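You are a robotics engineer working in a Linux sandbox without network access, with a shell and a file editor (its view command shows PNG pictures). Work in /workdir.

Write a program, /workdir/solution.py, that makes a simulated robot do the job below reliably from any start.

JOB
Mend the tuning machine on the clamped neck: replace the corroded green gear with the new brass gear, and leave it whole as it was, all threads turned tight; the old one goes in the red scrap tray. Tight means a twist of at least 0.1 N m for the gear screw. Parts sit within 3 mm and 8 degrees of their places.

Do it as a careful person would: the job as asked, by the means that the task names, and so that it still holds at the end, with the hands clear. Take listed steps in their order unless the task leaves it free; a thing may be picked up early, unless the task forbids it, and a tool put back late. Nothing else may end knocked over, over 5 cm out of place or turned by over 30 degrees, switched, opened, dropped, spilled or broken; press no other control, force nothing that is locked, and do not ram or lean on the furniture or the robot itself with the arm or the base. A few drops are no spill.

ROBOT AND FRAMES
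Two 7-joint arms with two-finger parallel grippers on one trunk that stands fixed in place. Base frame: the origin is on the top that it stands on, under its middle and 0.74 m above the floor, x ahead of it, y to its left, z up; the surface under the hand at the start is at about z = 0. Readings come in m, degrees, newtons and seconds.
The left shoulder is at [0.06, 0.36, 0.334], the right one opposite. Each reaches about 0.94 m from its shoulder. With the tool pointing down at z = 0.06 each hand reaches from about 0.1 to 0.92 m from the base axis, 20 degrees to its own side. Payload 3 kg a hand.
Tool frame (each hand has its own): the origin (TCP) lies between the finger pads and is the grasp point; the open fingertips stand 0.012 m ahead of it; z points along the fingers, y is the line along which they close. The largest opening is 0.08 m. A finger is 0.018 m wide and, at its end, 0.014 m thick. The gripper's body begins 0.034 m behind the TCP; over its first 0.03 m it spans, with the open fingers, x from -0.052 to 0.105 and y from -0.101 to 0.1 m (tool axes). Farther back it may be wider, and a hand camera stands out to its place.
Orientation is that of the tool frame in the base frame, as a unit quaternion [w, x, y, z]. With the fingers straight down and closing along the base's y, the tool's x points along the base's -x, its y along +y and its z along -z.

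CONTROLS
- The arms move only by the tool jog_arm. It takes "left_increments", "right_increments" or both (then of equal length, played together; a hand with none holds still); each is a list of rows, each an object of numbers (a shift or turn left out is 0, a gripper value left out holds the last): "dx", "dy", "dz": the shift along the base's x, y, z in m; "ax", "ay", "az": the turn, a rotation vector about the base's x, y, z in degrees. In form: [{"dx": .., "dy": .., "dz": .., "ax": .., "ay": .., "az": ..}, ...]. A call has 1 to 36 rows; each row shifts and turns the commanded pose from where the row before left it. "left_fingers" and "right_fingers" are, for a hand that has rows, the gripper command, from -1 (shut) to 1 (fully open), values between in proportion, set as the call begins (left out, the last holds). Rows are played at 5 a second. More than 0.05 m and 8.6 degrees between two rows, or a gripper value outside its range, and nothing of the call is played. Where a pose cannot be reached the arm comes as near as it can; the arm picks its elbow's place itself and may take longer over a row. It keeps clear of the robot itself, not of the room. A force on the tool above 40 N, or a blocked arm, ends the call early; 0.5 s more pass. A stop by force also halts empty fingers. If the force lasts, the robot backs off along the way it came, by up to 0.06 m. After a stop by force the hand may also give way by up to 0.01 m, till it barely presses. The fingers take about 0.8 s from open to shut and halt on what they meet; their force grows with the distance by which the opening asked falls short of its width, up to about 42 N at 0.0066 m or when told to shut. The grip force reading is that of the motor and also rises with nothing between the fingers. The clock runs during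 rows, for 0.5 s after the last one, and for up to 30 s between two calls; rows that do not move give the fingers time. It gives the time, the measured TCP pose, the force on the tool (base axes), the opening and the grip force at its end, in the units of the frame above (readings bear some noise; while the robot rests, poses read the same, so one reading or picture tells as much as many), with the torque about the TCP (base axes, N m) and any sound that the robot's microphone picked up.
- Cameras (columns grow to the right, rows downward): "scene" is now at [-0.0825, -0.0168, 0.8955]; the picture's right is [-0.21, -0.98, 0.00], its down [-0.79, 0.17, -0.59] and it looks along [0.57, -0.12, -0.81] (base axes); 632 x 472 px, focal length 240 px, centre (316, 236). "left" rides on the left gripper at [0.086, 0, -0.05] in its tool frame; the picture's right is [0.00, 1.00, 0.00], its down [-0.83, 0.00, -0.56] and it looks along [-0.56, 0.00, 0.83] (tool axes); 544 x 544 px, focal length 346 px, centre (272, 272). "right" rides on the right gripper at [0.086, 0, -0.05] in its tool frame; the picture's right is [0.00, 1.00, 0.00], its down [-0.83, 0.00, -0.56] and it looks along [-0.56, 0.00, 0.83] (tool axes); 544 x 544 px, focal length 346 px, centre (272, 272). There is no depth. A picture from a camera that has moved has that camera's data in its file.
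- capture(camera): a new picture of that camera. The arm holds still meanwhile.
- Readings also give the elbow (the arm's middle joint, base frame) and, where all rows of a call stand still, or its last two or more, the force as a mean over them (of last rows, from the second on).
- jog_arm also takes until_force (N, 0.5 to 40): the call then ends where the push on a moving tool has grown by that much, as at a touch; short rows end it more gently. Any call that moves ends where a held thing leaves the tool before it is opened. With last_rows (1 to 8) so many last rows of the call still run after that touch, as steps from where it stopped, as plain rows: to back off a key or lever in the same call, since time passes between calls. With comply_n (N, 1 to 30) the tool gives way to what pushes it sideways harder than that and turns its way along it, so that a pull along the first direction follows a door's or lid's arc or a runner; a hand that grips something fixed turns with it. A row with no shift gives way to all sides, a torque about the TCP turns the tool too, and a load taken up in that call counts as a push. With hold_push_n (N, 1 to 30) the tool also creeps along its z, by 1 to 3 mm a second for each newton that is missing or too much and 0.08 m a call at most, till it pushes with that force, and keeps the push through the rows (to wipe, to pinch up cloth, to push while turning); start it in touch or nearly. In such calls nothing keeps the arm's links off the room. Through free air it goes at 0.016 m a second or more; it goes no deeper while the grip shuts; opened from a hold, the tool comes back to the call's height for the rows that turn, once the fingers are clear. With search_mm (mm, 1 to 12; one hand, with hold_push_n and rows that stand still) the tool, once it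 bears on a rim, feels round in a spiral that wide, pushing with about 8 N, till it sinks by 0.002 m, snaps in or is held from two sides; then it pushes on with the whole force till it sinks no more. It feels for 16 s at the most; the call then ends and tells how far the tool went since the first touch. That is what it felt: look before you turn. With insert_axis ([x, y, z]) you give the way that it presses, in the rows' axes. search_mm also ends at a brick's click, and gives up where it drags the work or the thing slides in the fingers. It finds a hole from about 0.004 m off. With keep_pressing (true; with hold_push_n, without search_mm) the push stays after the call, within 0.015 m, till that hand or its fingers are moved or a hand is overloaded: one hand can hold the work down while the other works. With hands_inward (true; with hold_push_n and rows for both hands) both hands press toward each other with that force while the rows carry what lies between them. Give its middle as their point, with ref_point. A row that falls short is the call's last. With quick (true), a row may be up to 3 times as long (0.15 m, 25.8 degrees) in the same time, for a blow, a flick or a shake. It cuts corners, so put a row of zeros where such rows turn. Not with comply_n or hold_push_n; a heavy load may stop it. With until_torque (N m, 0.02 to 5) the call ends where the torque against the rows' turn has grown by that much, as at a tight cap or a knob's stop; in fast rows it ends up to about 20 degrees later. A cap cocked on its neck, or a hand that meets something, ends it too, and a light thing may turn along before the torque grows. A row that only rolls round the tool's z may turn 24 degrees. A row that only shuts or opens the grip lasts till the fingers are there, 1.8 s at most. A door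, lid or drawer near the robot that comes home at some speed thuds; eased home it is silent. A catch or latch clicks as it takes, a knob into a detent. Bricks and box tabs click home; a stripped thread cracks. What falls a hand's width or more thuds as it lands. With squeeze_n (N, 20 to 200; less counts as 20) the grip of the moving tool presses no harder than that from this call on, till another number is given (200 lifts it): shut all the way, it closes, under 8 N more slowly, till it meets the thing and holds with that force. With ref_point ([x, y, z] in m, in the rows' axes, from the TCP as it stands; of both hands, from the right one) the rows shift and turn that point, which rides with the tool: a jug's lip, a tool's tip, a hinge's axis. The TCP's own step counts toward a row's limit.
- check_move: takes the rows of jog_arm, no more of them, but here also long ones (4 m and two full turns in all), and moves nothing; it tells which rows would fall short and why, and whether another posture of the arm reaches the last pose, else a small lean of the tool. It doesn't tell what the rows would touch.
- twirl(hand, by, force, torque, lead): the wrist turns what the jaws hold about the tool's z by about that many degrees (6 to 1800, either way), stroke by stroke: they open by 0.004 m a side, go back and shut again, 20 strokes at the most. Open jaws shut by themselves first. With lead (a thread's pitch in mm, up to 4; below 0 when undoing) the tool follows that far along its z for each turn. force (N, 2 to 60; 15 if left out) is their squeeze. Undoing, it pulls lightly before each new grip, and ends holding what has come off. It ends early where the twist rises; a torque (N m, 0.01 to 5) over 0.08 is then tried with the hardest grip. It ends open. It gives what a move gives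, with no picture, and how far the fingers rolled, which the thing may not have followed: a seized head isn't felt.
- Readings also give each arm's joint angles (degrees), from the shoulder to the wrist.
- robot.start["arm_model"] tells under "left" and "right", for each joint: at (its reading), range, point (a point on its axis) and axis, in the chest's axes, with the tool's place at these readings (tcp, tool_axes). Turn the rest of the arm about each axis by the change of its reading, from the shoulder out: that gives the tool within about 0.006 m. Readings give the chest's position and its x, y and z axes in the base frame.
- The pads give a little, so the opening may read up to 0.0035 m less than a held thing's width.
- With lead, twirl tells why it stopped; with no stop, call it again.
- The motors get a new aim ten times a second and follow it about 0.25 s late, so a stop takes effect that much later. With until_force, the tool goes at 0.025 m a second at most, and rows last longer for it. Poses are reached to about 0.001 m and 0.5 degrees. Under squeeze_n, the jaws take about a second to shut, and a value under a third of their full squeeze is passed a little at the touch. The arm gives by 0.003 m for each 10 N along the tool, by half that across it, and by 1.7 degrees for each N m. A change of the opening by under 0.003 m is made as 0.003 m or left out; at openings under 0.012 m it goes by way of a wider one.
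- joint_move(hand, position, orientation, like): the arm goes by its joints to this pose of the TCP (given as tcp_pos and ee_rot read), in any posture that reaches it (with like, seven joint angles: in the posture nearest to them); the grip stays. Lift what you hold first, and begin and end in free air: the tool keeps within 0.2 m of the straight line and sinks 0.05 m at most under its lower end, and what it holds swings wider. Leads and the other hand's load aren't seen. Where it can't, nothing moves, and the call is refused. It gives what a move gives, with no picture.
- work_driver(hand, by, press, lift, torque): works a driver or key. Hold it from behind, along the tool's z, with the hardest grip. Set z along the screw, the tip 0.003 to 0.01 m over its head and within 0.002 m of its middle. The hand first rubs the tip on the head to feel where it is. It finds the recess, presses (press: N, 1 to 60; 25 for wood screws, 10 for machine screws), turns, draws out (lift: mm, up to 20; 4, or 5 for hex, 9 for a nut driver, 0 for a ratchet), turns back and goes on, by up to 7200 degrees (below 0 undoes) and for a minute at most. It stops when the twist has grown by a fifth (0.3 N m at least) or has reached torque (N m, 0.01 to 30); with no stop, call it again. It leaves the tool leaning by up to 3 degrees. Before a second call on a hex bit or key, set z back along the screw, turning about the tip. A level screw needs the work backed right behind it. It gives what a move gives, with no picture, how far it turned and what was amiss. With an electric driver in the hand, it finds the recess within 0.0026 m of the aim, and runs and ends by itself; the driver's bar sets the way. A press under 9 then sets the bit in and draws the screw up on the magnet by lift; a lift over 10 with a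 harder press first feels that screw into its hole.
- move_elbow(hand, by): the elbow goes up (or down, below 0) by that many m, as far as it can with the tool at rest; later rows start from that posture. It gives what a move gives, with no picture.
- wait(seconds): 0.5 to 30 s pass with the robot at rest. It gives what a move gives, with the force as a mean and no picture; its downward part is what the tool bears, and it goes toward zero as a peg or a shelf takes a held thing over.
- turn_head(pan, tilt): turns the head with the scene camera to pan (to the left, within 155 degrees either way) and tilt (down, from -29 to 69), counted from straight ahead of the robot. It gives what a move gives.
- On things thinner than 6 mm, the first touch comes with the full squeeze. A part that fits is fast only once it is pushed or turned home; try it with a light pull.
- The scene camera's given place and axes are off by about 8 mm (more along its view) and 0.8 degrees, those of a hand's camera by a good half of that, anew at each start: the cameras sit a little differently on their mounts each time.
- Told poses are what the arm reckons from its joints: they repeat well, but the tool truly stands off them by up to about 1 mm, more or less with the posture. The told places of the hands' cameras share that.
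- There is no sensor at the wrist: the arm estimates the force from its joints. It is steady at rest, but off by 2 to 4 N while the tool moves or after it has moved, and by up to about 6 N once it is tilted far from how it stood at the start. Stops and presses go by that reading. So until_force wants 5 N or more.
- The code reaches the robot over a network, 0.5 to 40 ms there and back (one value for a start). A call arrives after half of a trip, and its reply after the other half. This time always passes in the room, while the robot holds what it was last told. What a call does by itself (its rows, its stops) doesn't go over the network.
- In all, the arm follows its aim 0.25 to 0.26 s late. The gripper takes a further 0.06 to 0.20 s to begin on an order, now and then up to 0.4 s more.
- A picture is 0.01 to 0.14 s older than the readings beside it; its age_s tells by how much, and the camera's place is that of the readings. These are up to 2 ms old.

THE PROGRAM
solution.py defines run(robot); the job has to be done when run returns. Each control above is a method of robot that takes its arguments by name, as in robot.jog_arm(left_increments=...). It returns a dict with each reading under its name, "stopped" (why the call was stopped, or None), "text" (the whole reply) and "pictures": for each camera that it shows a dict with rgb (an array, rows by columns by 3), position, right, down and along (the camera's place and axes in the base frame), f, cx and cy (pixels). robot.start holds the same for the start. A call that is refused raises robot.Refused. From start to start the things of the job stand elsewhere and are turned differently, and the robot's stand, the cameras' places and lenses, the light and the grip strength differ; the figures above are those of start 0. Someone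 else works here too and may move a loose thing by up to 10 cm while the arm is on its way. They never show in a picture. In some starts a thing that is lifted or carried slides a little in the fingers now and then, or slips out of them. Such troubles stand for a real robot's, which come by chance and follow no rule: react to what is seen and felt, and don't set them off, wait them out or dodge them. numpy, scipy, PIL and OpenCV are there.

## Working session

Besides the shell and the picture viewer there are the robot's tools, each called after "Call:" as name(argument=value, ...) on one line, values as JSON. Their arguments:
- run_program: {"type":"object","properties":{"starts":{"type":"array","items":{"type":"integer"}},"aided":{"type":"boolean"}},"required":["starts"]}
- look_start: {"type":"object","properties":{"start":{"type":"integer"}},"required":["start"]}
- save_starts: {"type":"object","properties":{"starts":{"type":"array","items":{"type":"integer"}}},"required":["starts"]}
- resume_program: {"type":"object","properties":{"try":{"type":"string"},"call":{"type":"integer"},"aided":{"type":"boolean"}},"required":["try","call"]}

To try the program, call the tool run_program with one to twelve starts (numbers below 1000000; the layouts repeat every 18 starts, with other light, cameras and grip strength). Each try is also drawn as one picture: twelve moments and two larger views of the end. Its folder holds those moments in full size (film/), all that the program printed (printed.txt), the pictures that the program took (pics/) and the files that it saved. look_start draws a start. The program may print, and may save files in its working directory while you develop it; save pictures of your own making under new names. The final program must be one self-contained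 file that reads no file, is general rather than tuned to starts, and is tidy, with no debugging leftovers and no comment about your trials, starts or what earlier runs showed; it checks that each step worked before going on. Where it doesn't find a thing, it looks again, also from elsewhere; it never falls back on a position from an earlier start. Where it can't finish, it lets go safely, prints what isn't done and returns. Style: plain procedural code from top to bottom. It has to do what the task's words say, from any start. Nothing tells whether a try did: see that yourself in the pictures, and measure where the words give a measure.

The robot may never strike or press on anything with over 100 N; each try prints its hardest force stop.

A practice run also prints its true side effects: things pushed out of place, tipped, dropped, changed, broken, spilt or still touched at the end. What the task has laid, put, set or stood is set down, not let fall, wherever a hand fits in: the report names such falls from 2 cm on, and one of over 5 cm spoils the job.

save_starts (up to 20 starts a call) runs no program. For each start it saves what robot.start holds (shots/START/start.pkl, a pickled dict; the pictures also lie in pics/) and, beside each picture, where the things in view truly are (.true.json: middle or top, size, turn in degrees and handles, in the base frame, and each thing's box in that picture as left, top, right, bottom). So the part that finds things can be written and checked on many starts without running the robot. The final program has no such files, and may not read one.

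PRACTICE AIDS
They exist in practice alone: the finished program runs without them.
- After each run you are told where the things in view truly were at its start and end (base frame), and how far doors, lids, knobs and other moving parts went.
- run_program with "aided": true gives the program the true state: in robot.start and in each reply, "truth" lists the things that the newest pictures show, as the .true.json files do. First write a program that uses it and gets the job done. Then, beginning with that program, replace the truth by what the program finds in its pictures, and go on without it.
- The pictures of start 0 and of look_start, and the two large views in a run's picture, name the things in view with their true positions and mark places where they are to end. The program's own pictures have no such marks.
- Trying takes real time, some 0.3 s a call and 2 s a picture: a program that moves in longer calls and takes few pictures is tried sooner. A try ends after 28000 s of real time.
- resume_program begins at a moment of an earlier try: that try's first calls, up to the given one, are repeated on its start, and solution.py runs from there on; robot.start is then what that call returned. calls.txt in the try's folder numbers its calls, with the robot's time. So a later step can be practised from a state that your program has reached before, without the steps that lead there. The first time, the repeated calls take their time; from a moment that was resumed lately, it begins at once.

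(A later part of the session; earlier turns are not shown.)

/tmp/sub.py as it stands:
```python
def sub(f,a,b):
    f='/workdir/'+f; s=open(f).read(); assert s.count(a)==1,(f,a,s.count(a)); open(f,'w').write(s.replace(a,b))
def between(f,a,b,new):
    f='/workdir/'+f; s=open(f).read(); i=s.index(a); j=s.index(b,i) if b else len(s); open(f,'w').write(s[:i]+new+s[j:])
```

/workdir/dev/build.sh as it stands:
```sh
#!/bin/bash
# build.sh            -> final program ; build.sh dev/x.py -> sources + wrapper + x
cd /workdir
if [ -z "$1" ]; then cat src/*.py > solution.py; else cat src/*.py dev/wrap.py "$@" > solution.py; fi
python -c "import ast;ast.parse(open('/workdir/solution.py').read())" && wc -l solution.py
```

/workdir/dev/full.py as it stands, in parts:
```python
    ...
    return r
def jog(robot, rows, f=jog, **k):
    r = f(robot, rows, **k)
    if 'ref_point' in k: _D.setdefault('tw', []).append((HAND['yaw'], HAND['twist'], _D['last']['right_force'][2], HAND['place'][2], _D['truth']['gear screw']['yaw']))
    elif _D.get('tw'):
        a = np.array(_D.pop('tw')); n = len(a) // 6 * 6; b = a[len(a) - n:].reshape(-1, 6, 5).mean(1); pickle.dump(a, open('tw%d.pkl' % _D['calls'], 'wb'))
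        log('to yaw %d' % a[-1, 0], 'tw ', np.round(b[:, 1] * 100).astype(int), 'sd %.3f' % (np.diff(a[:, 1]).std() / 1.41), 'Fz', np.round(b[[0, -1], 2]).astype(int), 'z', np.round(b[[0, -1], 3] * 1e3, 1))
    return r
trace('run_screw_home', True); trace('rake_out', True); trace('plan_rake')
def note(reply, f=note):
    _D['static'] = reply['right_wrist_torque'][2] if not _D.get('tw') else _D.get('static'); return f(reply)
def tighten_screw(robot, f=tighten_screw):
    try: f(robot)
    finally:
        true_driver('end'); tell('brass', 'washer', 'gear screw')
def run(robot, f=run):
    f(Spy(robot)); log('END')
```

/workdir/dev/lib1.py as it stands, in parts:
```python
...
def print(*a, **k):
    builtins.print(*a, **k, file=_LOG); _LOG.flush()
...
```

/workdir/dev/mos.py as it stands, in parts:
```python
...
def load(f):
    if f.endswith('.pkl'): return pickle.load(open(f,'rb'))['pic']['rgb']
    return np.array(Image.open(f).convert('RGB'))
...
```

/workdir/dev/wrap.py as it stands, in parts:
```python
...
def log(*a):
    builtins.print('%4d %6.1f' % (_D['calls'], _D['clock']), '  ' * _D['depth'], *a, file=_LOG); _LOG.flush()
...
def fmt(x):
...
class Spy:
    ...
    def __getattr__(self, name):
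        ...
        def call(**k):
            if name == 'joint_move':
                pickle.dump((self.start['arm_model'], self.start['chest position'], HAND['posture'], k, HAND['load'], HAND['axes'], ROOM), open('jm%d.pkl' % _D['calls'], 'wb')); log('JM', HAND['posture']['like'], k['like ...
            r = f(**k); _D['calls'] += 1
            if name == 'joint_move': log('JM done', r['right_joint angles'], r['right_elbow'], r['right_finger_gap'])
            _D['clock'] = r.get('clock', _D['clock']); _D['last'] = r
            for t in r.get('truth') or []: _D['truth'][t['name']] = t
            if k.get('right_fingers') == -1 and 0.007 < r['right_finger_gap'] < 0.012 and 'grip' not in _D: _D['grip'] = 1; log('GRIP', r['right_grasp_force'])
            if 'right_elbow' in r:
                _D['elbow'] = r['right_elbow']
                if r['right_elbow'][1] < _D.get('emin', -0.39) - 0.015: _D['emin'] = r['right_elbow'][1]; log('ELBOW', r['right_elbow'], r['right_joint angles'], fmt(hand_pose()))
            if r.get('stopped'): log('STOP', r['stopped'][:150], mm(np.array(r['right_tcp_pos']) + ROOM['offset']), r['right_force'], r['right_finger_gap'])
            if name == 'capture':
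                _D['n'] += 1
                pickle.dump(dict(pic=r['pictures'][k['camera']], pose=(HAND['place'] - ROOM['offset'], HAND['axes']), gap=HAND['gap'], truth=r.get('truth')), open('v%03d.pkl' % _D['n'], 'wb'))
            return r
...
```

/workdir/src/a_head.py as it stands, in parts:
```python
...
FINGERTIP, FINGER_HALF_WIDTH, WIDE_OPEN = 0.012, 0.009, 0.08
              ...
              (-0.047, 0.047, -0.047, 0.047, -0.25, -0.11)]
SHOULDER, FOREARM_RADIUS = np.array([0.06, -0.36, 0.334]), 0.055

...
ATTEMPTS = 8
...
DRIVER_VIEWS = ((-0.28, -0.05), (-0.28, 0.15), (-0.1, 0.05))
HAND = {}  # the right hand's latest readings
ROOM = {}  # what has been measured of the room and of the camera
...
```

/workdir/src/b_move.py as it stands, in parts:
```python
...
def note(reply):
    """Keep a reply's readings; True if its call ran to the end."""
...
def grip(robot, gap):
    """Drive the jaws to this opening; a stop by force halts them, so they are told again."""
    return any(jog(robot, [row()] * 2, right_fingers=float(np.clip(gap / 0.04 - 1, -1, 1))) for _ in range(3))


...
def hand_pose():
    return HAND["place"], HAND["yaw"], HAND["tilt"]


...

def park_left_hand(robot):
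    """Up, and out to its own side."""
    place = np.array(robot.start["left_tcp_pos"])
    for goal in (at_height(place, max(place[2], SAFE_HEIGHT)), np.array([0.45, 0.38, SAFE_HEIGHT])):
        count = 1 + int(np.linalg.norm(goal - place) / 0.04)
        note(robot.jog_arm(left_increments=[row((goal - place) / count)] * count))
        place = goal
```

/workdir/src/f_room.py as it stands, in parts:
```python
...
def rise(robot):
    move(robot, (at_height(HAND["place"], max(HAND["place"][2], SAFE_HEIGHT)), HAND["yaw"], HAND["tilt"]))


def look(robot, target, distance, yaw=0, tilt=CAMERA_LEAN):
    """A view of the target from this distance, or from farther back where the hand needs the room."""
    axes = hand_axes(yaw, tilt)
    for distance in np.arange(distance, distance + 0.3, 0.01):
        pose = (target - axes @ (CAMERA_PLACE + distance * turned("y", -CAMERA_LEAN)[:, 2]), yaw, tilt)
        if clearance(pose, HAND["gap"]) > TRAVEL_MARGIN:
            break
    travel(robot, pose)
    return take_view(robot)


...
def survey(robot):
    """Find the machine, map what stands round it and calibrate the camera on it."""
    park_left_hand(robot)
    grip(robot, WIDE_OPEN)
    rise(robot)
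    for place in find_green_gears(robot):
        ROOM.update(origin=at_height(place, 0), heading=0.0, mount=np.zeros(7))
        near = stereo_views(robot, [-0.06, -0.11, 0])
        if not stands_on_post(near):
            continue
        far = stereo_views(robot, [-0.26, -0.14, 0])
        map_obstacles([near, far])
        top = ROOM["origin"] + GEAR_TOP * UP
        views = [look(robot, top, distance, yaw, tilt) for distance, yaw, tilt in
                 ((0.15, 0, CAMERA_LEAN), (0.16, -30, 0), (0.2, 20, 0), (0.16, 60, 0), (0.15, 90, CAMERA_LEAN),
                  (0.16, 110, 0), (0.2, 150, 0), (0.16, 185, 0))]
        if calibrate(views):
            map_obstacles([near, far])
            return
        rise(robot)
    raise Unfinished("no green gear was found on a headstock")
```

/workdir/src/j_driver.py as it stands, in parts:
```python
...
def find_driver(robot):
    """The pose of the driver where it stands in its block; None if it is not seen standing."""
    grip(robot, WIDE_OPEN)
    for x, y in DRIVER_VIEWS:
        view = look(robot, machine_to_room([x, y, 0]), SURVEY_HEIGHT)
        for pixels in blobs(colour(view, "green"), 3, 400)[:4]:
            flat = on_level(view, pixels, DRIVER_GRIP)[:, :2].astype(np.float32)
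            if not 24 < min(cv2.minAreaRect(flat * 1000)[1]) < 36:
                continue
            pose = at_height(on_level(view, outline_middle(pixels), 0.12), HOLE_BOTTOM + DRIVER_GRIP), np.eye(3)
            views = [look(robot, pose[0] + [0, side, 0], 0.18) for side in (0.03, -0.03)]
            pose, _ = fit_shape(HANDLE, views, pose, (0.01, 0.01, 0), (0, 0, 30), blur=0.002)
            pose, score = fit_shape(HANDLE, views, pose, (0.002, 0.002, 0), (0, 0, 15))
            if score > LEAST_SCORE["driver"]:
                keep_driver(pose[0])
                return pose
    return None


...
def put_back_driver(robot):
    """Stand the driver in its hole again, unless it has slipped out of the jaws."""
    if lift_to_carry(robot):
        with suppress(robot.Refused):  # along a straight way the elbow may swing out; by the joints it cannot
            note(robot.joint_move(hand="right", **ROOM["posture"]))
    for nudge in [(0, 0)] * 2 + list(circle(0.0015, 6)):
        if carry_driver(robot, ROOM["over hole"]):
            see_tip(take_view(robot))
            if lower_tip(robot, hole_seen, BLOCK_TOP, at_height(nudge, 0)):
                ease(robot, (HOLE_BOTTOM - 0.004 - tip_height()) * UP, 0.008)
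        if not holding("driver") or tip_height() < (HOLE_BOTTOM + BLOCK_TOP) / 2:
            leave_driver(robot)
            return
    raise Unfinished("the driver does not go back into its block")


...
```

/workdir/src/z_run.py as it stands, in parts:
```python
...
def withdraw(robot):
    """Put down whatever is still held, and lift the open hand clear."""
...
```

View /workdir/pics/strip_049_start94.png

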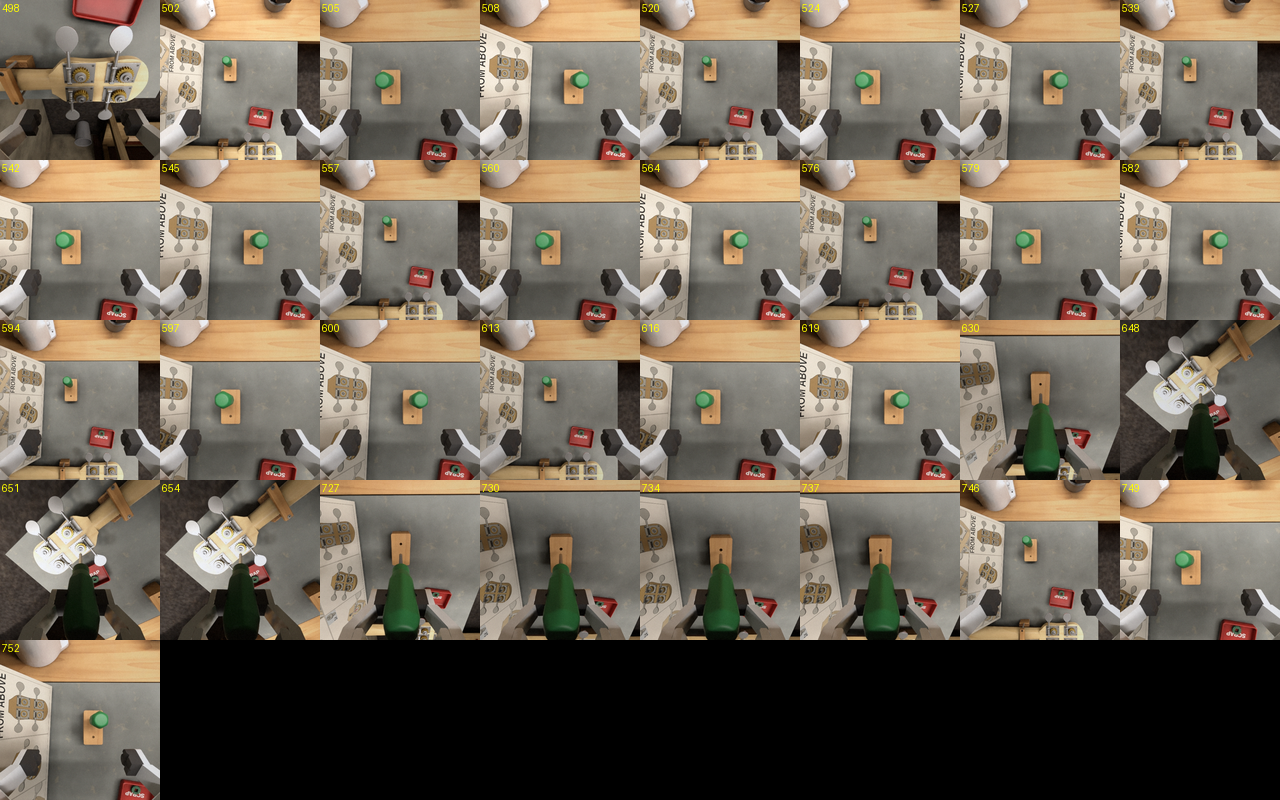

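View /workdir/pics/strip_049_start90.png

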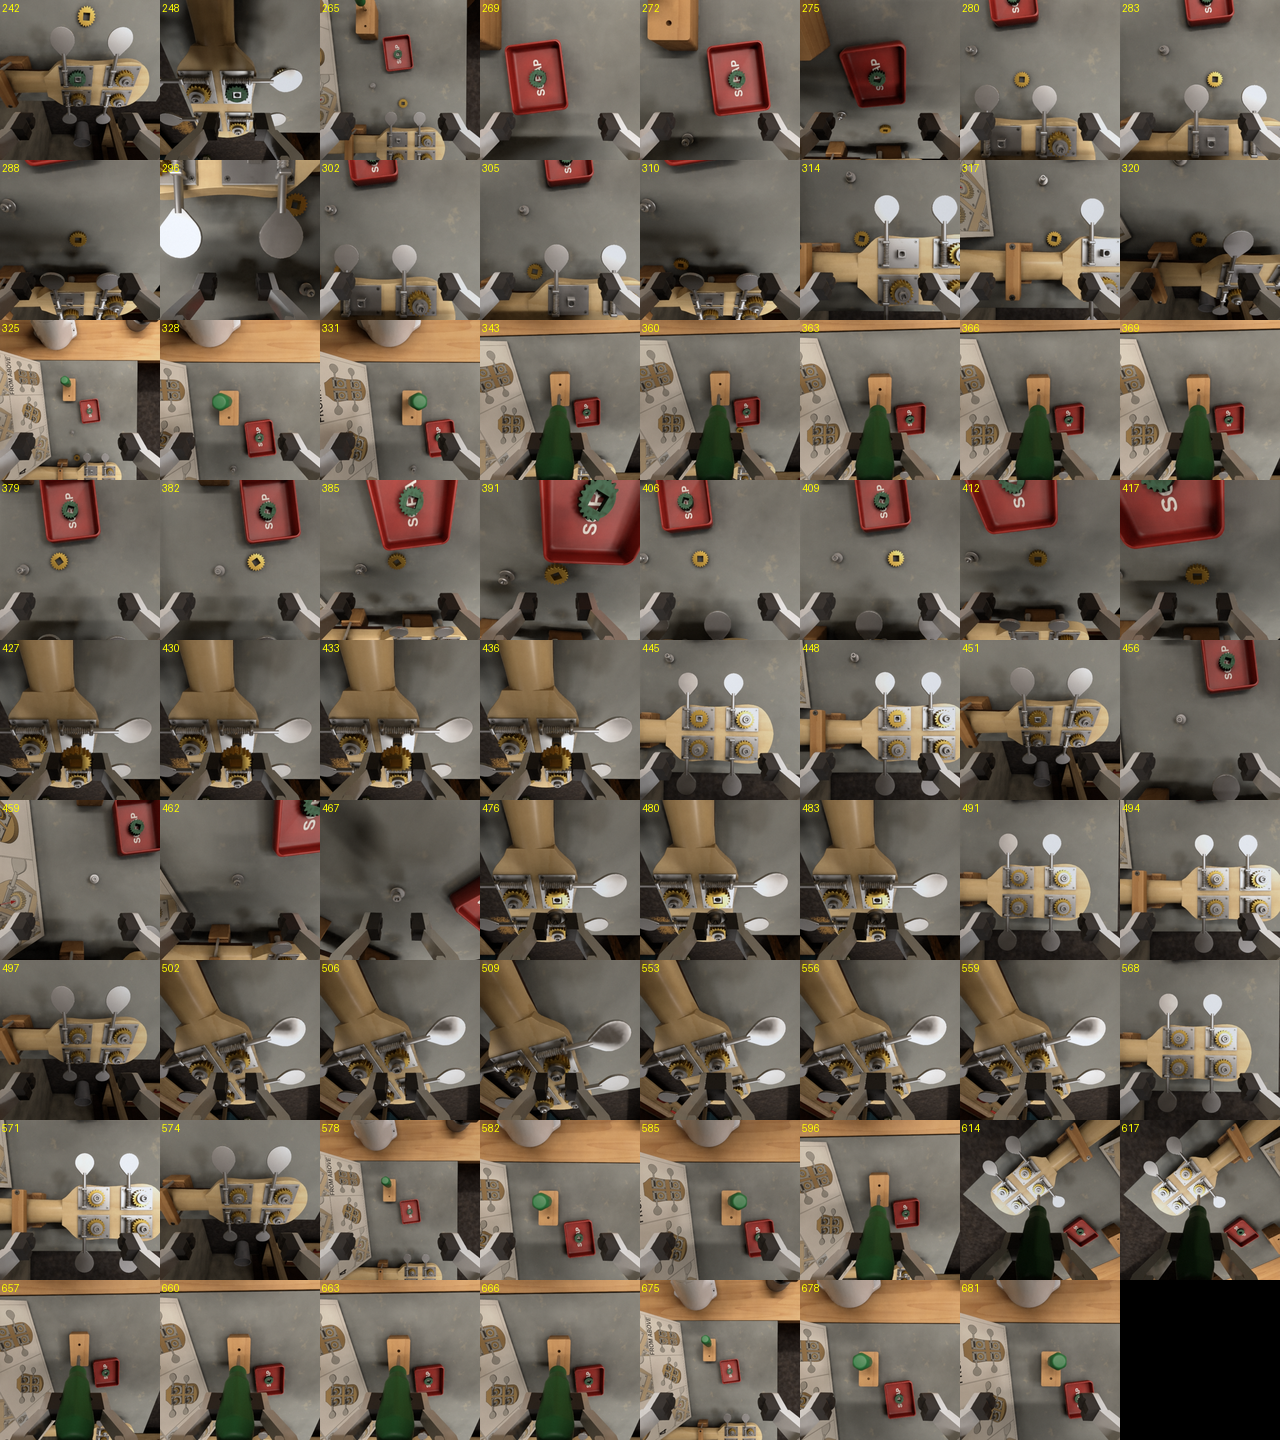

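```bash
cd /workdir && python - <<'EOF'
L=[l.split() for l in open('runs/049_start94/calls.txt')]
print(L[0],len(L))
out=[]
for a,b in zip(L,L[1:]):
    n=int(b[0])
    if 465<n<600: out.append('%d:%s %.1f'%(n,b[3][:4],float(b[1])-float(a[1])))
print(' | '.join(out))
EOF
grep -A12 "> take_driver" runs/048_start76/log.txt | cut -c1-200 | head -8; grep "plan_driver  ->" runs/048_start*/log.txt | cut -c5-16,40-120; grep -c "take_driver  -> False" runs/04[38]_start*/log.txt runs/038*/log.txt | grep -v ":0"
```

```text
['1', '1.2', 's', 'jog_arm'] 701
466:jog_ 1.3 | 467:jog_ 1.0 | 468:jog_ 0.9 | 469:jog_ 1.1 | 470:jog_ 1.1 | 471:jog_ 1.9 | 472:wait 1.0 | 473:capt 0.0 | 474:jog_ 1.9 | 475:wait 1.1 | 476:capt 0.0 | 477:jog_ 1.1 | 478:wait 1.0 | 479:capt 0.0 | 480:chec 0.5 | 481:chec 0.0 | 482:chec 0.0 | 483:chec 0.0 | 484:jog_ 1.3 | 485:jog_ 1.0 | 486:jog_ 1.0 | 487:jog_ 1.8 | 488:jog_ 1.3 | 489:jog_ 1.9 | 490:wait 1.0 | 491:capt 0.0 | 492:jog_ 2.0 | 493:wait 1.0 | 494:capt 0.0 | 495:jog_ 1.1 | 496:wait 1.0 | 497:capt 0.0 | 498:chec 0.5 | 499:chec 0.0 | 500:chec 0.0 | 501:chec 0.0 | 502:jog_ 1.4 | 503:jog_ 1.1 | 504:jog_ 0.9 | 505:jog_ 1.1 | 506:jog_ 1.3 | 507:jog_ 1.9 | 508:wait 1.1 | 509:capt 0.0 | 510:jog_ 1.9 | 511:wait 1.0 | 512:capt 0.0 | 513:jog_ 1.1 | 514:wait 1.0 | 515:capt 0.0 | 516:chec 0.5 | 517:chec 0.0 | 518:chec 0.0 | 519:chec 0.0 | 520:jog_ 1.3 | 521:jog_ 1.3 | 522:jog_ 0.9 | 523:jog_ 1.2 | 524:jog_ 1.3 | 525:jog_ 1.9 | 526:wait 1.0 | 527:capt 0.0 | 528:jog_ 1.9 | 529:wait 1.1 | 530:capt 0.0 | 531:jog_ 1.1 | 532:wait 1.0 | 533:capt 0.0 | 534:chec 0.4 | 535:chec 0.0 | 536:chec 0.0 | 537:chec 0.0 | 538:jog_ 1.3 | 539:jog_ 1.4 | 540:jog_ 0.9 | 541:jog_ 1.9 | 542:jog_ 1.3 | 543:jog_ 1.9 | 544:wait 1.0 | 545:capt 0.0 | 546:jog_ 2.0 | 547:wait 1.0 | 548:capt 0.0 | 549:jog_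 1.1 | 550:wait 1.0 | 551:capt 0.0 | 552:chec 0.5 | 553:chec 0.0 | 554:chec 0.0 | 555:chec 0.0 | 556:jog_ 1.3 | 557:jog_ 2.3 | 558:jog_ 0.9 | 559:jog_ 0.7 | 560:jog_ 1.3 | 561:jog_ 2.0 | 562:wait 1.0 | 563:capt 0.0 | 564:jog_ 1.9 | 565:wait 1.0 | 566:capt 0.0 | 567:jog_ 1.1 | 568:wait 1.0 | 569:capt 0.0 | 570:chec 0.5 | 571:chec 0.0 | 572:chec 0.0 | 573:chec 0.0 | 574:jog_ 1.3 | 575:jog_ 1.3 | 576:jog_ 5.2 | 577:jog_ 1.3 | 578:jog_ 6.1 | 579:wait 1.0 | 580:capt 0.0 | 581:jog_ 0.9 | 582:jog_ 5.0 | 583:jog_ 0.7 | 584:jog_ 0.7 | 585:jog_ 0.8 | 586:jog_ 0.7 | 587:jog_ 0.7 | 588:jog_ 0.7 | 589:jog_ 0.7 | 590:jog_ 0.7 | 591:jog_ 0.7 | 592:jog_ 0.7 | 593:jog_ 0.7 | 594:jog_ 0.7 | 595:jog_ 1.1 | 596:wait 1.0 | 597:capt 0.0 | 598:jog_ 0.8 | 599:wait 1.0
 418  529.6    > take_driver  [(-335.1 -91.7 133.0), -0.3389, 10]
 420  532.5      ELBOW [0.066, -0.4941, 0.6321] [67.5, -32.8, -44.0, 157.1, -11.5, 68.4, 38.6] [(-297.0 -123.4 223.3), 0.2529, 34.44]
 420  532.5      STOP stopped in row 4 (right hand): the arm was blocked (forearm on something outside); the commanded pose is now the measured one (-314.7 -108.0 232.0) [0.2, -1.6, 0.9] 0.046
 422  535.3      STOP stopped in row 3 (right hand): the arm was blocked (forearm on something outside); the commanded pose is now the measured one (-316.0 -107.1 236.1) [0.7, -1.3, -0.2] 0.046
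 422  535.3    < take_driver  -> False
 422  535.3    > find_driver 
 432  544.8    < find_driver  -> [(-335.2 -91.7 133.0), h-30.1 l0.0]
 432  544.8    > plan_driver  [(-335.2 -91.7 133.0), h-30.1 l0.0]
/048_start73 < plan_driver  -> [(-335.0 -91.9 133.0), 2.897, 10]
/048_start74 < plan_driver  -> [(-334.6 -92.5 133.0), -4.665, 10]
/048_start75 < plan_driver  -> [(-334.8 -92.1 133.0), -1.121, 10]
/048_start76 < plan_driver  -> [(-335.1 -91.7 133.0), -0.3389, 10]
/048_start76 < plan_driver  -> [(-335.2 -91.7 133.0), -0.1131, 10]
/048_start76 < plan_driver  -> [(-335.1 -91.6 133.0), 0.2674, 10]
/048_start76 < plan_driver  -> [(-335.1 -91.6 133.0), -1.026, 10]
/048_start77 < plan_driver  -> [(-334.9 -91.8 133.0), -2.239, 10]
/048_start77 < plan_driver  -> [(-337.0 -89.9 133.0), -3.387, 10]
/048_start78 < plan_driver  -> [(-334.7 -91.4 133.0), 1.933, 30]
/048_start79 < plan_driver  -> [(-335.0 -92.0 133.0), 0.2186, 10]
/048_start80 < plan_driver  -> [(-335.2 -91.7 133.0), -2.552, 10]
/048_start81 < plan_driver  -> [(-335.1 -91.7 133.0), -3.823, 10]
/048_start82 < plan_driver  -> [(-335.2 -91.8 133.0), -2.384, 10]
/048_start83 < plan_driver  -> [(-334.9 -91.7 133.0), 1.249, 10]
/048_start84 < plan_driver  -> [(-335.0 -92.0 133.0), -3.842, 10]
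/048_start84 < plan_driver  -> [(-331.0 -93.7 133.0), -7.315, 10]
runs/048_start76/log.txt:3
runs/048_start84/log.txt:1
```

```bash
cd /workdir && grep -H -E "ELBOW|blocked" runs/048_start*/log.txt | sed 's/runs.048_start//; s/.log.txt//; s/stopped in //; s/; the commanded pose is now the measured one//; s/(right hand): the arm was//; s/   */ /g' | cut -c1-170; grep -l "blocked" runs/*/log.txt | tr '\n' ' '; grep -E "run_screw_home|find_driver" runs/048_start76/log.txt | head -4;  grep -E "take_driver|STOP" runs/048_start84/log.txt | tail -9 | cut -c1-170; grep -h "JM done" runs/048*/log.txt | cut -c12-; cat dev/jm.py
```

```text
74: 414 538.8 ELBOW [-0.013, -0.474, 0.6309] [47.1, -38.2, -16.8, 165.8, -4.6, 59.3, 41.6] [(-295.9 -125.5 222.9), 0.03368, 34.19]
76: 406 523.6 ELBOW [0.1182, -0.4079, 0.6519] [80.6, -15.9, -52.0, 122.6, 5.5, 96.3, 32.1] [(-3.4 -1.6 154.0), -0.229, 0.229]
76: 412 528.6 ELBOW [0.103, -0.447, 0.6461] [72.7, -21.5, -53.8, 149.0, -3.1, 76.0, 27.2] [(-298.3 -64.2 222.6), -0.07554, 34.44]
76: 420 532.5 ELBOW [0.066, -0.4941, 0.6321] [67.5, -32.8, -44.0, 157.1, -11.5, 68.4, 38.6] [(-297.0 -123.4 223.3), 0.2529, 34.44]
76: 420 532.5 STOP row 4 blocked (forearm on something outside) (-314.7 -108.0 232.0) [0.2, -1.6, 0.9] 0.046
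76: 422 535.3 STOP row 3 blocked (forearm on something outside) (-316.0 -107.1 236.1) [0.7, -1.3, -0.2] 0.046
76: 438 548.9 STOP row 4 blocked (forearm on something outside) (-323.8 -101.0 236.0) [0.7, 0.7, 0.4] 0.046
76: 456 564.2 STOP row 4 blocked (forearm on something outside) (-334.4 -91.2 242.1) [1.4, -1.7, 0.9] 0.046
78: 64 75.2 ELBOW [0.2841, -0.4121, 0.5659] [-19.7, 30.8, 18.9, 111.5, -9.9, 74.1, 5.6] [(-30.6 -64.8 104.3), 0.2527, 34.3]
78: 98 113.4 ELBOW [0.2681, -0.465, 0.563] [-42.9, 35.3, 51.8, 128.1, -46.8, 38.1, -151.8] [(-0.3 0.5 87.6), -54.67, 0.2106]
78: 244 324.0 ELBOW [0.2401, -0.4819, 0.578] [-47.6, 29.3, 38.1, 137.4, -155.0, 9.6, -53.3] [(-73.8 -95.1 71.6), 190.2, 30.15]
78: 248 329.8 ELBOW [0.253, -0.5159, 0.5461] [-51.0, 37.4, 39.3, 136.5, -154.1, 15.0, -59.9] [(-74.7 -95.2 51.0), 190, 30.15]
80: 449 559.3 ELBOW [-0.0522, -0.4152, 0.6361] [28.6, -37.0, 3.5, 165.8, 8.7, 59.6, 29.1] [(-296.5 -123.9 223.0), 0.1773, 34.44]
83: 456 571.1 ELBOW [-0.0048, -0.418, 0.649] [40.7, -30.0, -1.1, 160.9, 6.6, 57.2, 34.3] [(-295.7 -123.8 222.9), -0.07567, 34.3]
runs/031_start26/log.txt runs/035_start9/log.txt runs/036_start9/log.txt runs/040_start54/log.txt runs/041_start26/log.txt runs/042_start26/log.txt runs/048_start76/log.txt  324  416.1  > run_screw_home 
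 404  518.1  < run_screw_home  -> None
 404  518.1    > find_driver 
 414  529.6    < find_driver  -> [(-335.1 -91.7 133.0), h-30.3 l0.0]
 327  406.0      STOP stopped in row 25 (right hand): the force on the tool changed by as much as was asked; the commanded pose now lies on the row's line, as far along a
 403  506.2      STOP stopped in row 21 (right hand): the force on the tool changed by as much as was asked; the commanded pose now lies on the row's line, as far along a
 430  530.5    > take_driver  [(-335.0 -92.0 133.0), -3.842, 10]
 435  543.0      STOP stopped in row 14 (right hand): the held thing left the tool; the commanded pose is now the measured one (-334.9 -92.5 185.6) [-0.2, 0.1, -0.6] 0.0
 437  548.0    < take_driver  -> False
 451  557.4    > take_driver  [(-331.0 -93.7 133.0), -7.315, 10]
 458  573.9    < take_driver  -> True
 483  600.1      STOP stopped in row 22 (right hand): the force on the tool changed by as much as was asked; the commanded pose now lies on the row's line, as far along a
 572  679.4      STOP stopped in row 20 (right hand): the force on the tool changed by as much as was asked; the commanded pose now lies on the row's line, as far along a
      JM done [21.4, -36.6, 11.8, 164.9, 13.6, 61.0, 19.6] [-0.061, -0.3889, 0.6361] 0.0251
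      JM done [47.2, -38.2, -17.0, 165.8, -4.7, 59.1, 41.9] [-0.013, -0.4742, 0.6311] 0.0248
      JM done [22.4, -37.4, 10.3, 165.7, 13.4, 60.4, 24.2] [-0.0641, -0.3949, 0.6341] 0.0248
      JM done [52.3, -38.5, -22.5, 165.4, -8.8, 59.8, 40.7] [0.0009, -0.488, 0.6292] 0.0248
      JM done [23.6, -36.7, 8.8, 165.2, 12.4, 60.4, 25.4] [-0.058, -0.3981, 0.6359] 0.0249
      JM done [23.6, -37.0, 9.5, 165.5, 13.1, 60.5, 26.6] [-0.06, -0.398, 0.6352] 0.0248
      JM done [-23.6, -46.2, 28.5, 166.8, 15.0, 86.8, -15.6] [-0.087, -0.2532, 0.6049] 0.0248
      JM done [21.4, -31.9, 18.6, 161.0, 18.7, 58.8, 25.2] [-0.0431, -0.3719, 0.644] 0.025
      JM done [27.6, -36.2, 4.4, 165.2, 9.6, 60.4, 27.6] [-0.049, -0.4101, 0.638] 0.0248
      JM done [21.6, -31.4, 18.2, 160.7, 18.7, 59.1, 29.8] [-0.0399, -0.372, 0.6451] 0.0248
      JM done [20.2, -38.1, 12.4, 165.8, 15.2, 60.7, 23.6] [-0.07, -0.3891, 0.6322] 0.0247
      JM done [39.0, -29.8, 0.8, 160.9, 7.6, 57.1, 33.4] [-0.007, -0.4129, 0.6489] 0.0251
      JM done [18.6, -37.2, 13.0, 164.9, 15.7, 61.2, 27.0] [-0.0661, -0.3831, 0.6339] 0.0248
import sys; sys.path.insert(0,'/workdir/dev')
exec(open('/workdir/dev/off.py').read())
for f in sorted(glob.glob('/workdir/runs/%s*/jm*.pkl'%sys.argv[1])):
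    model,chest,p0,k,load,axes,room=pickle.load(open(f,'rb')); m=model['right']
    def fk(q):
        p=np.array(m['tcp']); A=np.array(m['tool_axes']).T
        for j in range(6,-1,-1):
            Rj=Rotation.from_rotvec(np.array(m['axis'][j])*np.radians(q[j]-m['at'][j])).as_matrix(); c=np.array(m['point'][j])
            p=c+Rj@(p-c); A=Rj@A
        return p+chest,A
    a,b=np.array(p0['like']),np.array(k['like']); P=[fk(a+(b-a)*t) for t in np.linspace(0,1,21)]
    pos=np.array([p for p,A in P]); tip=np.array([p+A@load for p,A in P]); d=unit(pos[-1]-pos[0]); side=np.cross(UP,d)
    print(f[14:], a.round(), 'err %.1f'%(1e3*np.linalg.norm(pos[0]-p0['position'])), 'z',(pos[:,2].min()*1e3).round(),(pos[:,2].max()*1e3).round(),'tip min',(tip[:,2].min()*1e3).round(),'side',(((pos-pos[0])@side).min()*1e3).round(),(((pos-pos[0])@side).max()*1e3).round())
```

```bash
cd /workdir && python - <<'EOF'
import sys; sys.path.insert(0,'dev')
from sub import sub
sub('src/b_move.py','''def park_left_hand''','''def take_posture(robot, posture):
    """Go by the joints, through free air; unlike a straight way, this cannot swing the elbow out."""
    with suppress(robot.Refused):
        note(robot.joint_move(hand="right", **posture))


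def tuck_elbow(robot):
    """Set the shoulder's first and third joints so that the elbow stays in when the hand comes near the shoulder."""
    first, second, third, *rest = HAND["posture"]["like"]
    take_posture(robot, HAND["posture"] | {"like": [first + third - ELBOW_TUCK, second, ELBOW_TUCK, *rest]})


def park_left_hand''')
sub('src/a_head.py','''SHOULDER, FOREARM_RADIUS''','''ELBOW_TUCK = 20  # the third joint's angle with which the elbow keeps off the wall
SHOULDER, FOREARM_RADIUS''')
sub('src/j_driver.py','''        with suppress(robot.Refused):  # along a straight way the elbow may swing out; by the joints it cannot
            note(robot.joint_move(hand="right", **ROOM["posture"]))
''','''        take_posture(robot, ROOM["posture"])
''')
sub('src/j_driver.py','''SURVEY_HEIGHT)
        for pixels''','''SURVEY_HEIGHT)
        tuck_elbow(robot)
        for pixels''')
s=open('dev/full.py').read()
open('dev/s4.py','w').write(s[:s.index('def run(robot, f=run)')]+'''
def jog(robot, rows, f=jog, **k):
    r = f(robot, rows, **k)
    if len(rows) > 3 and 'ref_point' not in k: log('  J', fmt(hand_pose()), HAND['posture']['like'], _D['elbow'])
    return r
def run(robot):
    robot = Spy(robot)
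    ROOM.update(pickle.load(open('/workdir/runs/048_start76/room.pkl', 'rb'))); HAND['part'] = None
    note(robot.start); log(HAND['posture']['like'])
    tighten_screw(robot); withdraw(robot)
''')
EOF
dev/build.sh dev/s4.py; python --version
```

```text
1584 solution.py
Python 3.13.15
```

Call:
resume_program(try="048_start76", call=404, aided=true)

```text
start 76: the program crashed; ended at 523 s after 4 calls; force stops 0; side effects: none; picture: runs/050_start76/film.png
truly, at the start (base frame, m): new brass gear middle [0.404, -0.166, 0.004], turned -76.0 degrees; thick gear washer middle [0.629, -0.105, 0.072], turned 180.0 degrees; gear screw middle [0.629, -0.105, 0.071], turned -180.0 degrees; corroded green gear middle [0.629, -0.105, 0.066], turned 180.0 degrees; tray top [0.518, -0.063, 0.004], turned -99.0 degrees; leaflet middle [0.396, -0.421, 0.133], turned 177.0 degrees; green cross screwdriver middle [0.294, -0.196, 0.082], turned -180.0 degrees; red scrap tray middle [0.518, -0.063, 0.011], turned -99.0 degrees
truly, at the end (base frame, m): new brass gear middle [0.629, -0.105, 0.066], turned -176.0 degrees; thick gear washer middle [0.629, -0.106, 0.072], turned 180.0 degrees; gear screw middle [0.629, -0.105, 0.071], turned 99.0 degrees; corroded green gear middle [0.501, -0.057, 0.008], turned 78.0 degrees; tray top [0.518, -0.063, 0.004], turned -99.0 degrees; green cross screwdriver middle [0.294, -0.196, 0.082], turned -180.0 degrees; leaflet middle [0.396, -0.421, 0.133], turned 177.0 degrees; red scrap tray middle [0.518, -0.063, 0.011], turned -99.0 degrees
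Traceback (most recent call last):
  File "solution.py", line 1584, in run
    tighten_screw(robot); withdraw(robot)
    ~~~~~~~~~~~~~^^^^^^^
  File "solution.py", line 1572, in tighten_screw
    try: f(robot)
         ~^^^^^^^
  File "solution.py", line 1521, in g
    try: r = f(*a, **k)
             ~^^^^^^^^^
  File "solution.py", line 1427, in tighten_screw
    driver = find_driver(robot)
  File "solution.py", line 1521, in g
    try: r = f(*a, **k)
             ~^^^^^^^^^
  File "solution.py", line 1153, in find_driver
    tuck_elbow(robot)
    ~~~~~~~~~~^^^^^^^
  File "solution.py", line 213, in tuck_elbow
    take_posture(robot, HAND["posture"] | {"like": [first + third - ELBOW_TUCK, second, ELBOW_TUCK, *rest]})
    ~~~~~~~~~~~~^^^^^^^^^^^^^^^^^^^^^^^^^^^^^^^^^^^^^^^^^^^^^^^^^^^^^^^^^^^^^^^^^^^^^^^^^^^^^^^^^^^^^^^^^^^^
  File "solution.py", line 207, in take_posture
    note(robot.joint_move(hand="right", **posture))
         ~~~~~~~~~~~~~~~~^^^^^^^^^^^^^^^^^^^^^^^^^
  File "solution.py", line 1499, in call
    pickle.dump((self.start['arm_model'], self.start['chest position'], HAND['posture'], k, HAND['load'], HAND['axes'], ROOM), open('jm%d.pkl' % _D['calls'], 'wb')); log('JM', HAND['posture']['like'], k['like'])
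                                                                                            ~~~~^^^^^^^^
KeyError: 'load'
```

```bash
cd /workdir && dev/L 050_start76 "TRUE|> "; export OMP_NUM_THREADS=1 OPENBLAS_NUM_THREADS=1; python dev/jm.py 050
```

```text
  0  0.0  [66.5, 35.2, -46.2, 109.9, 33.3, 49.4, 3.1]
  2  522.1  ELBOW [0.118, -0.4069, 0.6521] [80.7, -15.9, -52.0, 122.5, 5.4, 96.5, 32.3] [(-3.0 -1.5 154.0), -0.229, 0.229]
  2  522.1  J [(-237.7 -48.9 369.8), -0.1096, 33.97] [80.7, -15.9, -52.0, 122.5, 5.4, 96.5, 32.3] [0.118, -0.4069, 0.6521]
```

```bash
cd /workdir && sed -i "s/k, HAND\['load'\], HAND\['axes'\]/k, HAND.get('load', NONE), HAND['axes']/" dev/wrap.py && dev/build.sh dev/s4.py
```

```text
1584 solution.py
```

Call:
resume_program(try="048_start76", call=404, aided=true)

```text
start 76: the program ran to its end; ended at 646 s after 116 calls; force stops 0; side effects: none; picture: runs/051_start76/film.png
truly, at the start (base frame, m): new brass gear middle [0.404, -0.166, 0.004], turned -76.0 degrees; thick gear washer middle [0.629, -0.105, 0.072], turned 180.0 degrees; gear screw middle [0.629, -0.105, 0.071], turned -180.0 degrees; corroded green gear middle [0.629, -0.105, 0.066], turned 180.0 degrees; tray top [0.518, -0.063, 0.004], turned -99.0 degrees; leaflet middle [0.396, -0.421, 0.133], turned 177.0 degrees; green cross screwdriver middle [0.294, -0.196, 0.082], turned -180.0 degrees; red scrap tray middle [0.518, -0.063, 0.011], turned -99.0 degrees
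truly, at the end (base frame, m): corroded green gear middle [0.501, -0.057, 0.008], turned 78.0 degrees; tray top [0.518, -0.063, 0.004], turned -99.0 degrees; green cross screwdriver middle [0.293, -0.197, 0.082], turned -180.0 degrees; leaflet middle [0.396, -0.421, 0.133], turned 177.0 degrees; red scrap tray middle [0.518, -0.063, 0.011], turned -99.0 degrees
```

```bash
cd /workdir && dev/L 051_start76 "TRUE|> [a-z]"; export OMP_NUM_THREADS=1 OPENBLAS_NUM_THREADS=1; python dev/jm.py 051
```

```text
  0  0.0  [66.5, 35.2, -46.2, 109.9, 33.3, 49.4, 3.1]
  2  522.1  ELBOW [0.1181, -0.4072, 0.652] [80.7, -15.9, -52.0, 122.5, 5.4, 96.5, 32.3] [(-3.3 -1.4 154.2), -0.229, 0.229]
  2  522.1  J [(-237.5 -48.9 369.8), -0.1096, 34.08] [80.7, -15.9, -52.0, 122.5, 5.4, 96.5, 32.3] [0.1181, -0.4072, 0.652]
  4  523.1  JM [80.8, -15.6, -52.1, 122.4, 5.6, 96.6, 32.1] [8.699999999999996, -15.6, 20, 122.4, 5.6, 96.6, 32.1]
  5  523.1  JM done [13.9, -9.2, 9.8, 121.9, 14.5, 98.9, 21.4] [0.085, -0.3389, 0.659] 0.08
  6  527.7  J [(-296.9 -64.3 222.7), -0.1095, 34.44] [15.1, -9.0, 11.5, 144.8, 16.7, 76.3, 17.4] [0.0851, -0.336, 0.659]
  11  530.8  < find_driver  -> [(-335.2 -91.1 133.0), h-29.9 l0.0]
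  15  530.8  < plan_driver  -> [(-335.2 -91.1 133.0), 0.1013, 10]
  17  533.8  J [(-334.9 -91.3 242.8), -0.2087, 9.87] [17.7, -37.5, 15.5, 165.2, 16.0, 61.3, 20.6] [-0.07, -0.378, 0.633]
  18  538.7  J [(-334.6 -90.9 133.5), 0.3226, 9.984] [18.0, -17.3, 18.0, 170.6, 19.3, 35.6, 18.0] [0.0341, -0.342, 0.659]
  20  546.1  J [(-335.1 -91.1 242.4), 0.2084, 9.984] [18.0, -37.5, 14.9, 165.3, 16.1, 61.1, 19.9] [-0.0689, -0.3801, 0.633]
  22  547.1  < take_driver  -> True
  24  552.9  J [(0.1 -0.6 243.0), 164.9, 10.29] [14.6, 15.1, 11.0, 115.0, -13.8, 42.9, -130.3] [0.211, -0.3039, 0.6178]
  37  562.4  to yaw 140 tw  [11 12] sd 0.056 Fz [-1 -1] z [243. 243.]
  43  570.0  STOP row 21 TOUCH  (-0.2 1.2 204.6) [-0.4, -0.3, 1.6] 0.0248
  43  570.0  J [(-0.2 1.2 204.6), 140.8, 10.2] [18.6, 19.7, 7.6, 113.2, -17.1, 44.0, -103.1] [0.2299, -0.2909, 0.6041]
  83  600.4  to yaw 65 tw  [ 5 -2  3 18 28 36] sd 0.054 Fz [5 4] z [204.6 203.6]
  83  600.4  J [(0.6 -0.7 211.7), 72.36, 10.1] [25.6, 24.0, 0.2, 102.7, -8.5, 60.6, -41.9] [0.2439, -0.2719, 0.5889]
  83  600.4  < drive_screw  -> 0.2075
  84  602.5  J [(0.6 -0.1 242.9), 72.36, 9.939] [25.5, 21.8, 0.5, 101.1, -8.2, 64.3, -42.3] [0.2349, -0.2761, 0.597]
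  84  602.5  JM [25.5, 21.8, 0.5, 101.1, -8.2, 64.3, -42.3] [18.0, -37.5, 14.9, 165.3, 16.1, 61.1, 19.9]
  85  602.5  JM done [18.5, -37.3, 14.2, 165.2, 15.7, 61.0, 20.1] [-0.0679, -0.3811, 0.6341] 0.0248
  90  609.9  J [(-336.5 -91.1 200.3), 0.2187, 9.756] [18.9, -31.8, 15.7, 168.7, 17.2, 51.7, 19.7] [-0.0409, -0.3708, 0.645]
 100  620.9  J [(-336.8 -90.3 167.2), 0.2188, 9.641] [19.1, -25.4, 16.7, 170.3, 18.2, 43.7, 19.2] [-0.0081, -0.3589, 0.653]
 101  625.3  STOP row 20 TOUCH  (-336.0 -89.5 133.4) [0.8, -0.9, 1.3] 0.0248
 101  625.3  J [(-336.0 -89.5 133.4), 0.2087, 9.87] [18.9, -17.3, 17.4, 170.7, 19.0, 35.4, 18.5] [0.034, -0.343, 0.6588]
 103  632.5  J [(-336.5 -89.8 242.4), 0.2185, 9.87] [18.9, -37.7, 14.5, 165.4, 15.9, 61.0, 20.6] [-0.0702, -0.3819, 0.633]
 103  632.5  < put_back_driver  -> None
 105  635.7  J [(-236.7 -48.6 370.4), -0.1858, 33.97] [14.6, -9.2, 9.1, 121.8, 14.3, 98.9, 21.6] [0.0859, -0.34, 0.6592]
 107  636.7  JM [14.7, -9.1, 9.1, 121.7, 14.4, 98.9, 21.6] [3.799999999999997, -9.1, 20, 121.7, 14.4, 98.9, 21.6]
 108  636.7  JM done [4.2, -9.6, 19.0, 121.7, 15.5, 99.4, 20.3] [0.0821, -0.331, 0.659] 0.0798
 109  639.6  J [(-297.3 -64.7 222.6), -0.1096, 34.08] [6.1, -9.7, 20.5, 145.0, 17.8, 76.5, 16.3] [0.08, -0.3289, 0.659]
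 114  642.7  < find_driver  -> [(-335.8 -93.1 133.0), h-28.0 l0.0]
 114  642.7  < tighten_screw  -> None
 116  645.8  J [(-297.3 -125.7 350.3), 0.2115, 34.55] [2.9, -23.4, 13.7, 137.8, 13.0, 98.9, 11.8] [0.0069, -0.3431, 0.6562]
051_start76/jm107.pkl [ 15.  -9.   9. 122.  14.  99.  22.] err 0.4 z 365.0 369.0 tip min 245.0 side -0.0 0.0
051_start76/jm4.pkl [ 81. -16. -52. 122.   6.  97.  32.] err 0.5 z 369.0 405.0 tip min 369.0 side -0.0 0.0
051_start76/jm84.pkl [ 26.  22.   0. 101.  -8.  64. -42.] err 0.5 z 241.0 286.0 tip min 111.0 side -25.0 0.0
```

```bash
cd /workdir && python - <<'EOF'
import sys; sys.path.insert(0,'dev')
from sub import sub, between
between('src/b_move.py','def tuck_elbow','def park_left_hand','')
sub('src/j_driver.py','''        tuck_elbow(robot)
''','')
sub('src/j_driver.py','''    grip(robot, WIDE_OPEN)
    for x, y in DRIVER_VIEWS''','''    grip(robot, WIDE_OPEN)
    tuck_elbow(robot)
    for x, y in DRIVER_VIEWS''')
sub('src/f_room.py','''def look(robot''','''def tuck_elbow(robot):
    """Unwind the shoulder if its first and third joints have turned against each other.

    Wound up, it swings the elbow out to the wall as soon as the hand comes near to it.
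    """
    if abs(HAND["posture"]["like"][2] - ELBOW_TUCK) > ELBOW_TUCK:
        rise(robot)
        first, second, third, *rest = HAND["posture"]["like"]
        take_posture(robot, HAND["posture"] | {"like": [first + third - ELBOW_TUCK, second, ELBOW_TUCK, *rest]})


def look(robot''')
EOF
dev/build.sh dev/s4.py
```

```text
1589 solution.py
```

Call:
resume_program(try="048_start76", call=404, aided=true)

```text
start 76: the program ran to its end; ended at 644 s after 111 calls; force stops 0; side effects: none; picture: runs/052_start76/film.png
truly, at the start (base frame, m): new brass gear middle [0.404, -0.166, 0.004], turned -76.0 degrees; thick gear washer middle [0.629, -0.105, 0.072], turned 180.0 degrees; gear screw middle [0.629, -0.105, 0.071], turned -180.0 degrees; corroded green gear middle [0.629, -0.105, 0.066], turned 180.0 degrees; tray top [0.518, -0.063, 0.004], turned -99.0 degrees; leaflet middle [0.396, -0.421, 0.133], turned 177.0 degrees; green cross screwdriver middle [0.294, -0.196, 0.082], turned -180.0 degrees; red scrap tray middle [0.518, -0.063, 0.011], turned -99.0 degrees
truly, at the end (base frame, m): corroded green gear middle [0.501, -0.057, 0.008], turned 78.0 degrees; tray top [0.518, -0.063, 0.004], turned -99.0 degrees; green cross screwdriver middle [0.293, -0.196, 0.082], turned 180.0 degrees; leaflet middle [0.396, -0.421, 0.133], turned 177.0 degrees; red scrap tray middle [0.518, -0.063, 0.011], turned -99.0 degrees
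```

```bash
cd /workdir && dev/L 052_start76 "TRUE|> [a-z]" | head -14; dev/L 052_start76 | tail -8; export OMP_NUM_THREADS=1 OPENBLAS_NUM_THREADS=1; python dev/jm.py 052
```

```text
  0  0.0  [66.5, 35.2, -46.2, 109.9, 33.3, 49.4, 3.1]
  2  521.1  J [(-3.8 -1.1 350.0), -0.229, 0.229] [73.7, 19.7, -56.4, 100.1, 17.4, 69.8, 13.0] [0.168, -0.2361, 0.6159]
  2  521.1  JM [73.7, 19.7, -56.4, 100.1, 17.4, 69.8, 13.0] [-2.6999999999999957, 19.7, 20, 100.1, 17.4, 69.8, 13.0]
  3  521.1  JM done [12.8, 12.3, 12.4, 100.2, -2.8, 68.3, 26.2] [0.1981, -0.31, 0.6261] 0.08
  4  526.2  J [(-237.4 -48.7 370.5), -0.2098, 33.94] [11.5, -9.5, 12.0, 122.0, 14.8, 98.8, 21.0] [0.083, -0.3378, 0.659]
  7  529.2  J [(-297.1 -63.4 222.7), -0.1513, 34.3] [12.9, -9.0, 13.9, 144.7, 16.9, 76.4, 17.5] [0.0839, -0.334, 0.659]
  12  532.3  < find_driver  -> [(-335.2 -91.3 133.0), h-30.1 l0.0]
  16  532.3  < plan_driver  -> [(-335.2 -91.3 133.0), -0.1383, 10]
  18  535.3  J [(-335.6 -91.5 243.3), -0.188, 10.1] [15.9, -37.8, 17.3, 164.9, 17.0, 61.9, 19.7] [-0.0729, -0.373, 0.632]
  19  540.4  J [(-335.3 -91.7 132.7), -0.2284, 9.984] [16.0, -17.4, 20.4, 170.6, 20.4, 35.7, 17.7] [0.032, -0.338, 0.6589]
  21  547.8  J [(-335.3 -91.6 242.2), -0.1341, 9.984] [16.3, -37.8, 16.6, 165.3, 17.3, 61.3, 19.3] [-0.073, -0.3739, 0.632]
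  23  548.8  < take_driver  -> True
  25  554.9  J [(0.2 0.7 243.4), 165.2, 10.05] [13.0, 15.3, 12.8, 114.7, -14.2, 43.4, -130.3] [0.2129, -0.306, 0.6181]
  38  564.4  to yaw 141 tw  [6 5] sd 0.039 Fz [-1 -1] z [242.8 242.8]
 104  637.5  J [(-299.3 -63.4 223.9), 0.04215, 34.19] [14.3, -9.6, 12.6, 145.2, 17.1, 76.3, 17.1] [0.0808, -0.3361, 0.6589]
 109  640.6  < find_driver  -> [(-336.4 -91.2 133.0), h-30.1 l0.0]
 109  640.6  < tighten_screw  -> None
 109  640.6  TRUE end centre in hand [ -37.9  33.3 -139.8] room (-336.3 -90.7 82.0) yaw 180.0 tilt 1 [0.004, 0.159] gap 0.0798 screw 82.0
 109  640.6  TRUE new brass gear (-0.3 0.3 66.0) -178.0 0
 109  640.6  TRUE thick gear washer (-0.3 -0.7 72.0) 176.0 0
 109  640.6  TRUE gear screw (-0.3 0.3 71.0) 82.0 0
 111  643.6  J [(-298.5 -123.5 349.7), 0.03393, 34.44] [10.4, -23.1, 7.2, 138.1, 11.9, 98.2, 14.4] [0.0099, -0.3589, 0.6569]
052_start76/jm2.pkl [ 74.  20. -56. 100.  17.  70.  13.] err 0.7 z 272.0 349.0 tip min 272.0 side -1.0 0.0
052_start76/jm80.pkl [ 24.  21.   3. 102. -10.  63. -51.] err 0.8 z 241.0 285.0 tip min 113.0 side -25.0 0.0
```

```bash
cd /workdir && python - <<'EOF'
import sys; sys.path.insert(0,'dev')
from sub import sub, between
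between('src/f_room.py','def tuck_elbow','def look(robot','''def tuck_elbow(robot):
    """Unwind the shoulder, in steps that keep the hand from dipping, if its first and third joints have wound up.

    Wound up, they swing the elbow out to the wall as soon as the hand comes near to the shoulder.
    """
    for _ in range(ATTEMPTS):
        if abs(HAND["posture"]["like"][2] - ELBOW_TUCK) > ELBOW_TUCK:
            rise(robot)
            first, second, third, *rest = HAND["posture"]["like"]
            turn = float(np.clip(ELBOW_TUCK - third, -35, 35))
            take_posture(robot, HAND["posture"] | {"like": [first - turn, second, third + turn, *rest]})


''')
s=open('dev/wrap.py').read()
s=s.replace("            r = f(**k); _D['calls'] += 1\n","            try: r = f(**k)\n            except self.Refused as e: log('REFUSED', name, str(e)[:200]); raise\n            _D['calls'] += 1\n")
open('dev/wrap.py','w').write(s)
EOF
dev/build.sh dev/full.py
cat > dev/S <<'EOF'
#!/bin/bash
# S runno : one line per start + unusual events
for d in $(ls -d /workdir/runs/$1_start* | sort -t t -k3 -n); do f=$d/log.txt
echo "== ${d##*start} $(grep -m1 GRIP $f | cut -c12- | tr -d ' ') ts$(grep -c '> turn_screw' $f) drv$(grep -c '> drive_screw' $f) $(tail -4 $f | grep TRUE | sed 's/.*TRUE [a-z ]*//' | tr '\n' ';')"
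grep -E "ELBOW|blocked|REFUSED|SHORT|held thing left|passed its limit|(pick_up|take_driver|put_on_post|set_down|turn_screw|square_up_gear)  -> False|> rake_out" $f | sed 's/stopped in //; s/; the commanded pose is now the measured one//; s/(right hand): //; s/   */ /g' | cut -c1-140
done
EOF
chmod +x dev/S
```

```text
1585 solution.py
```

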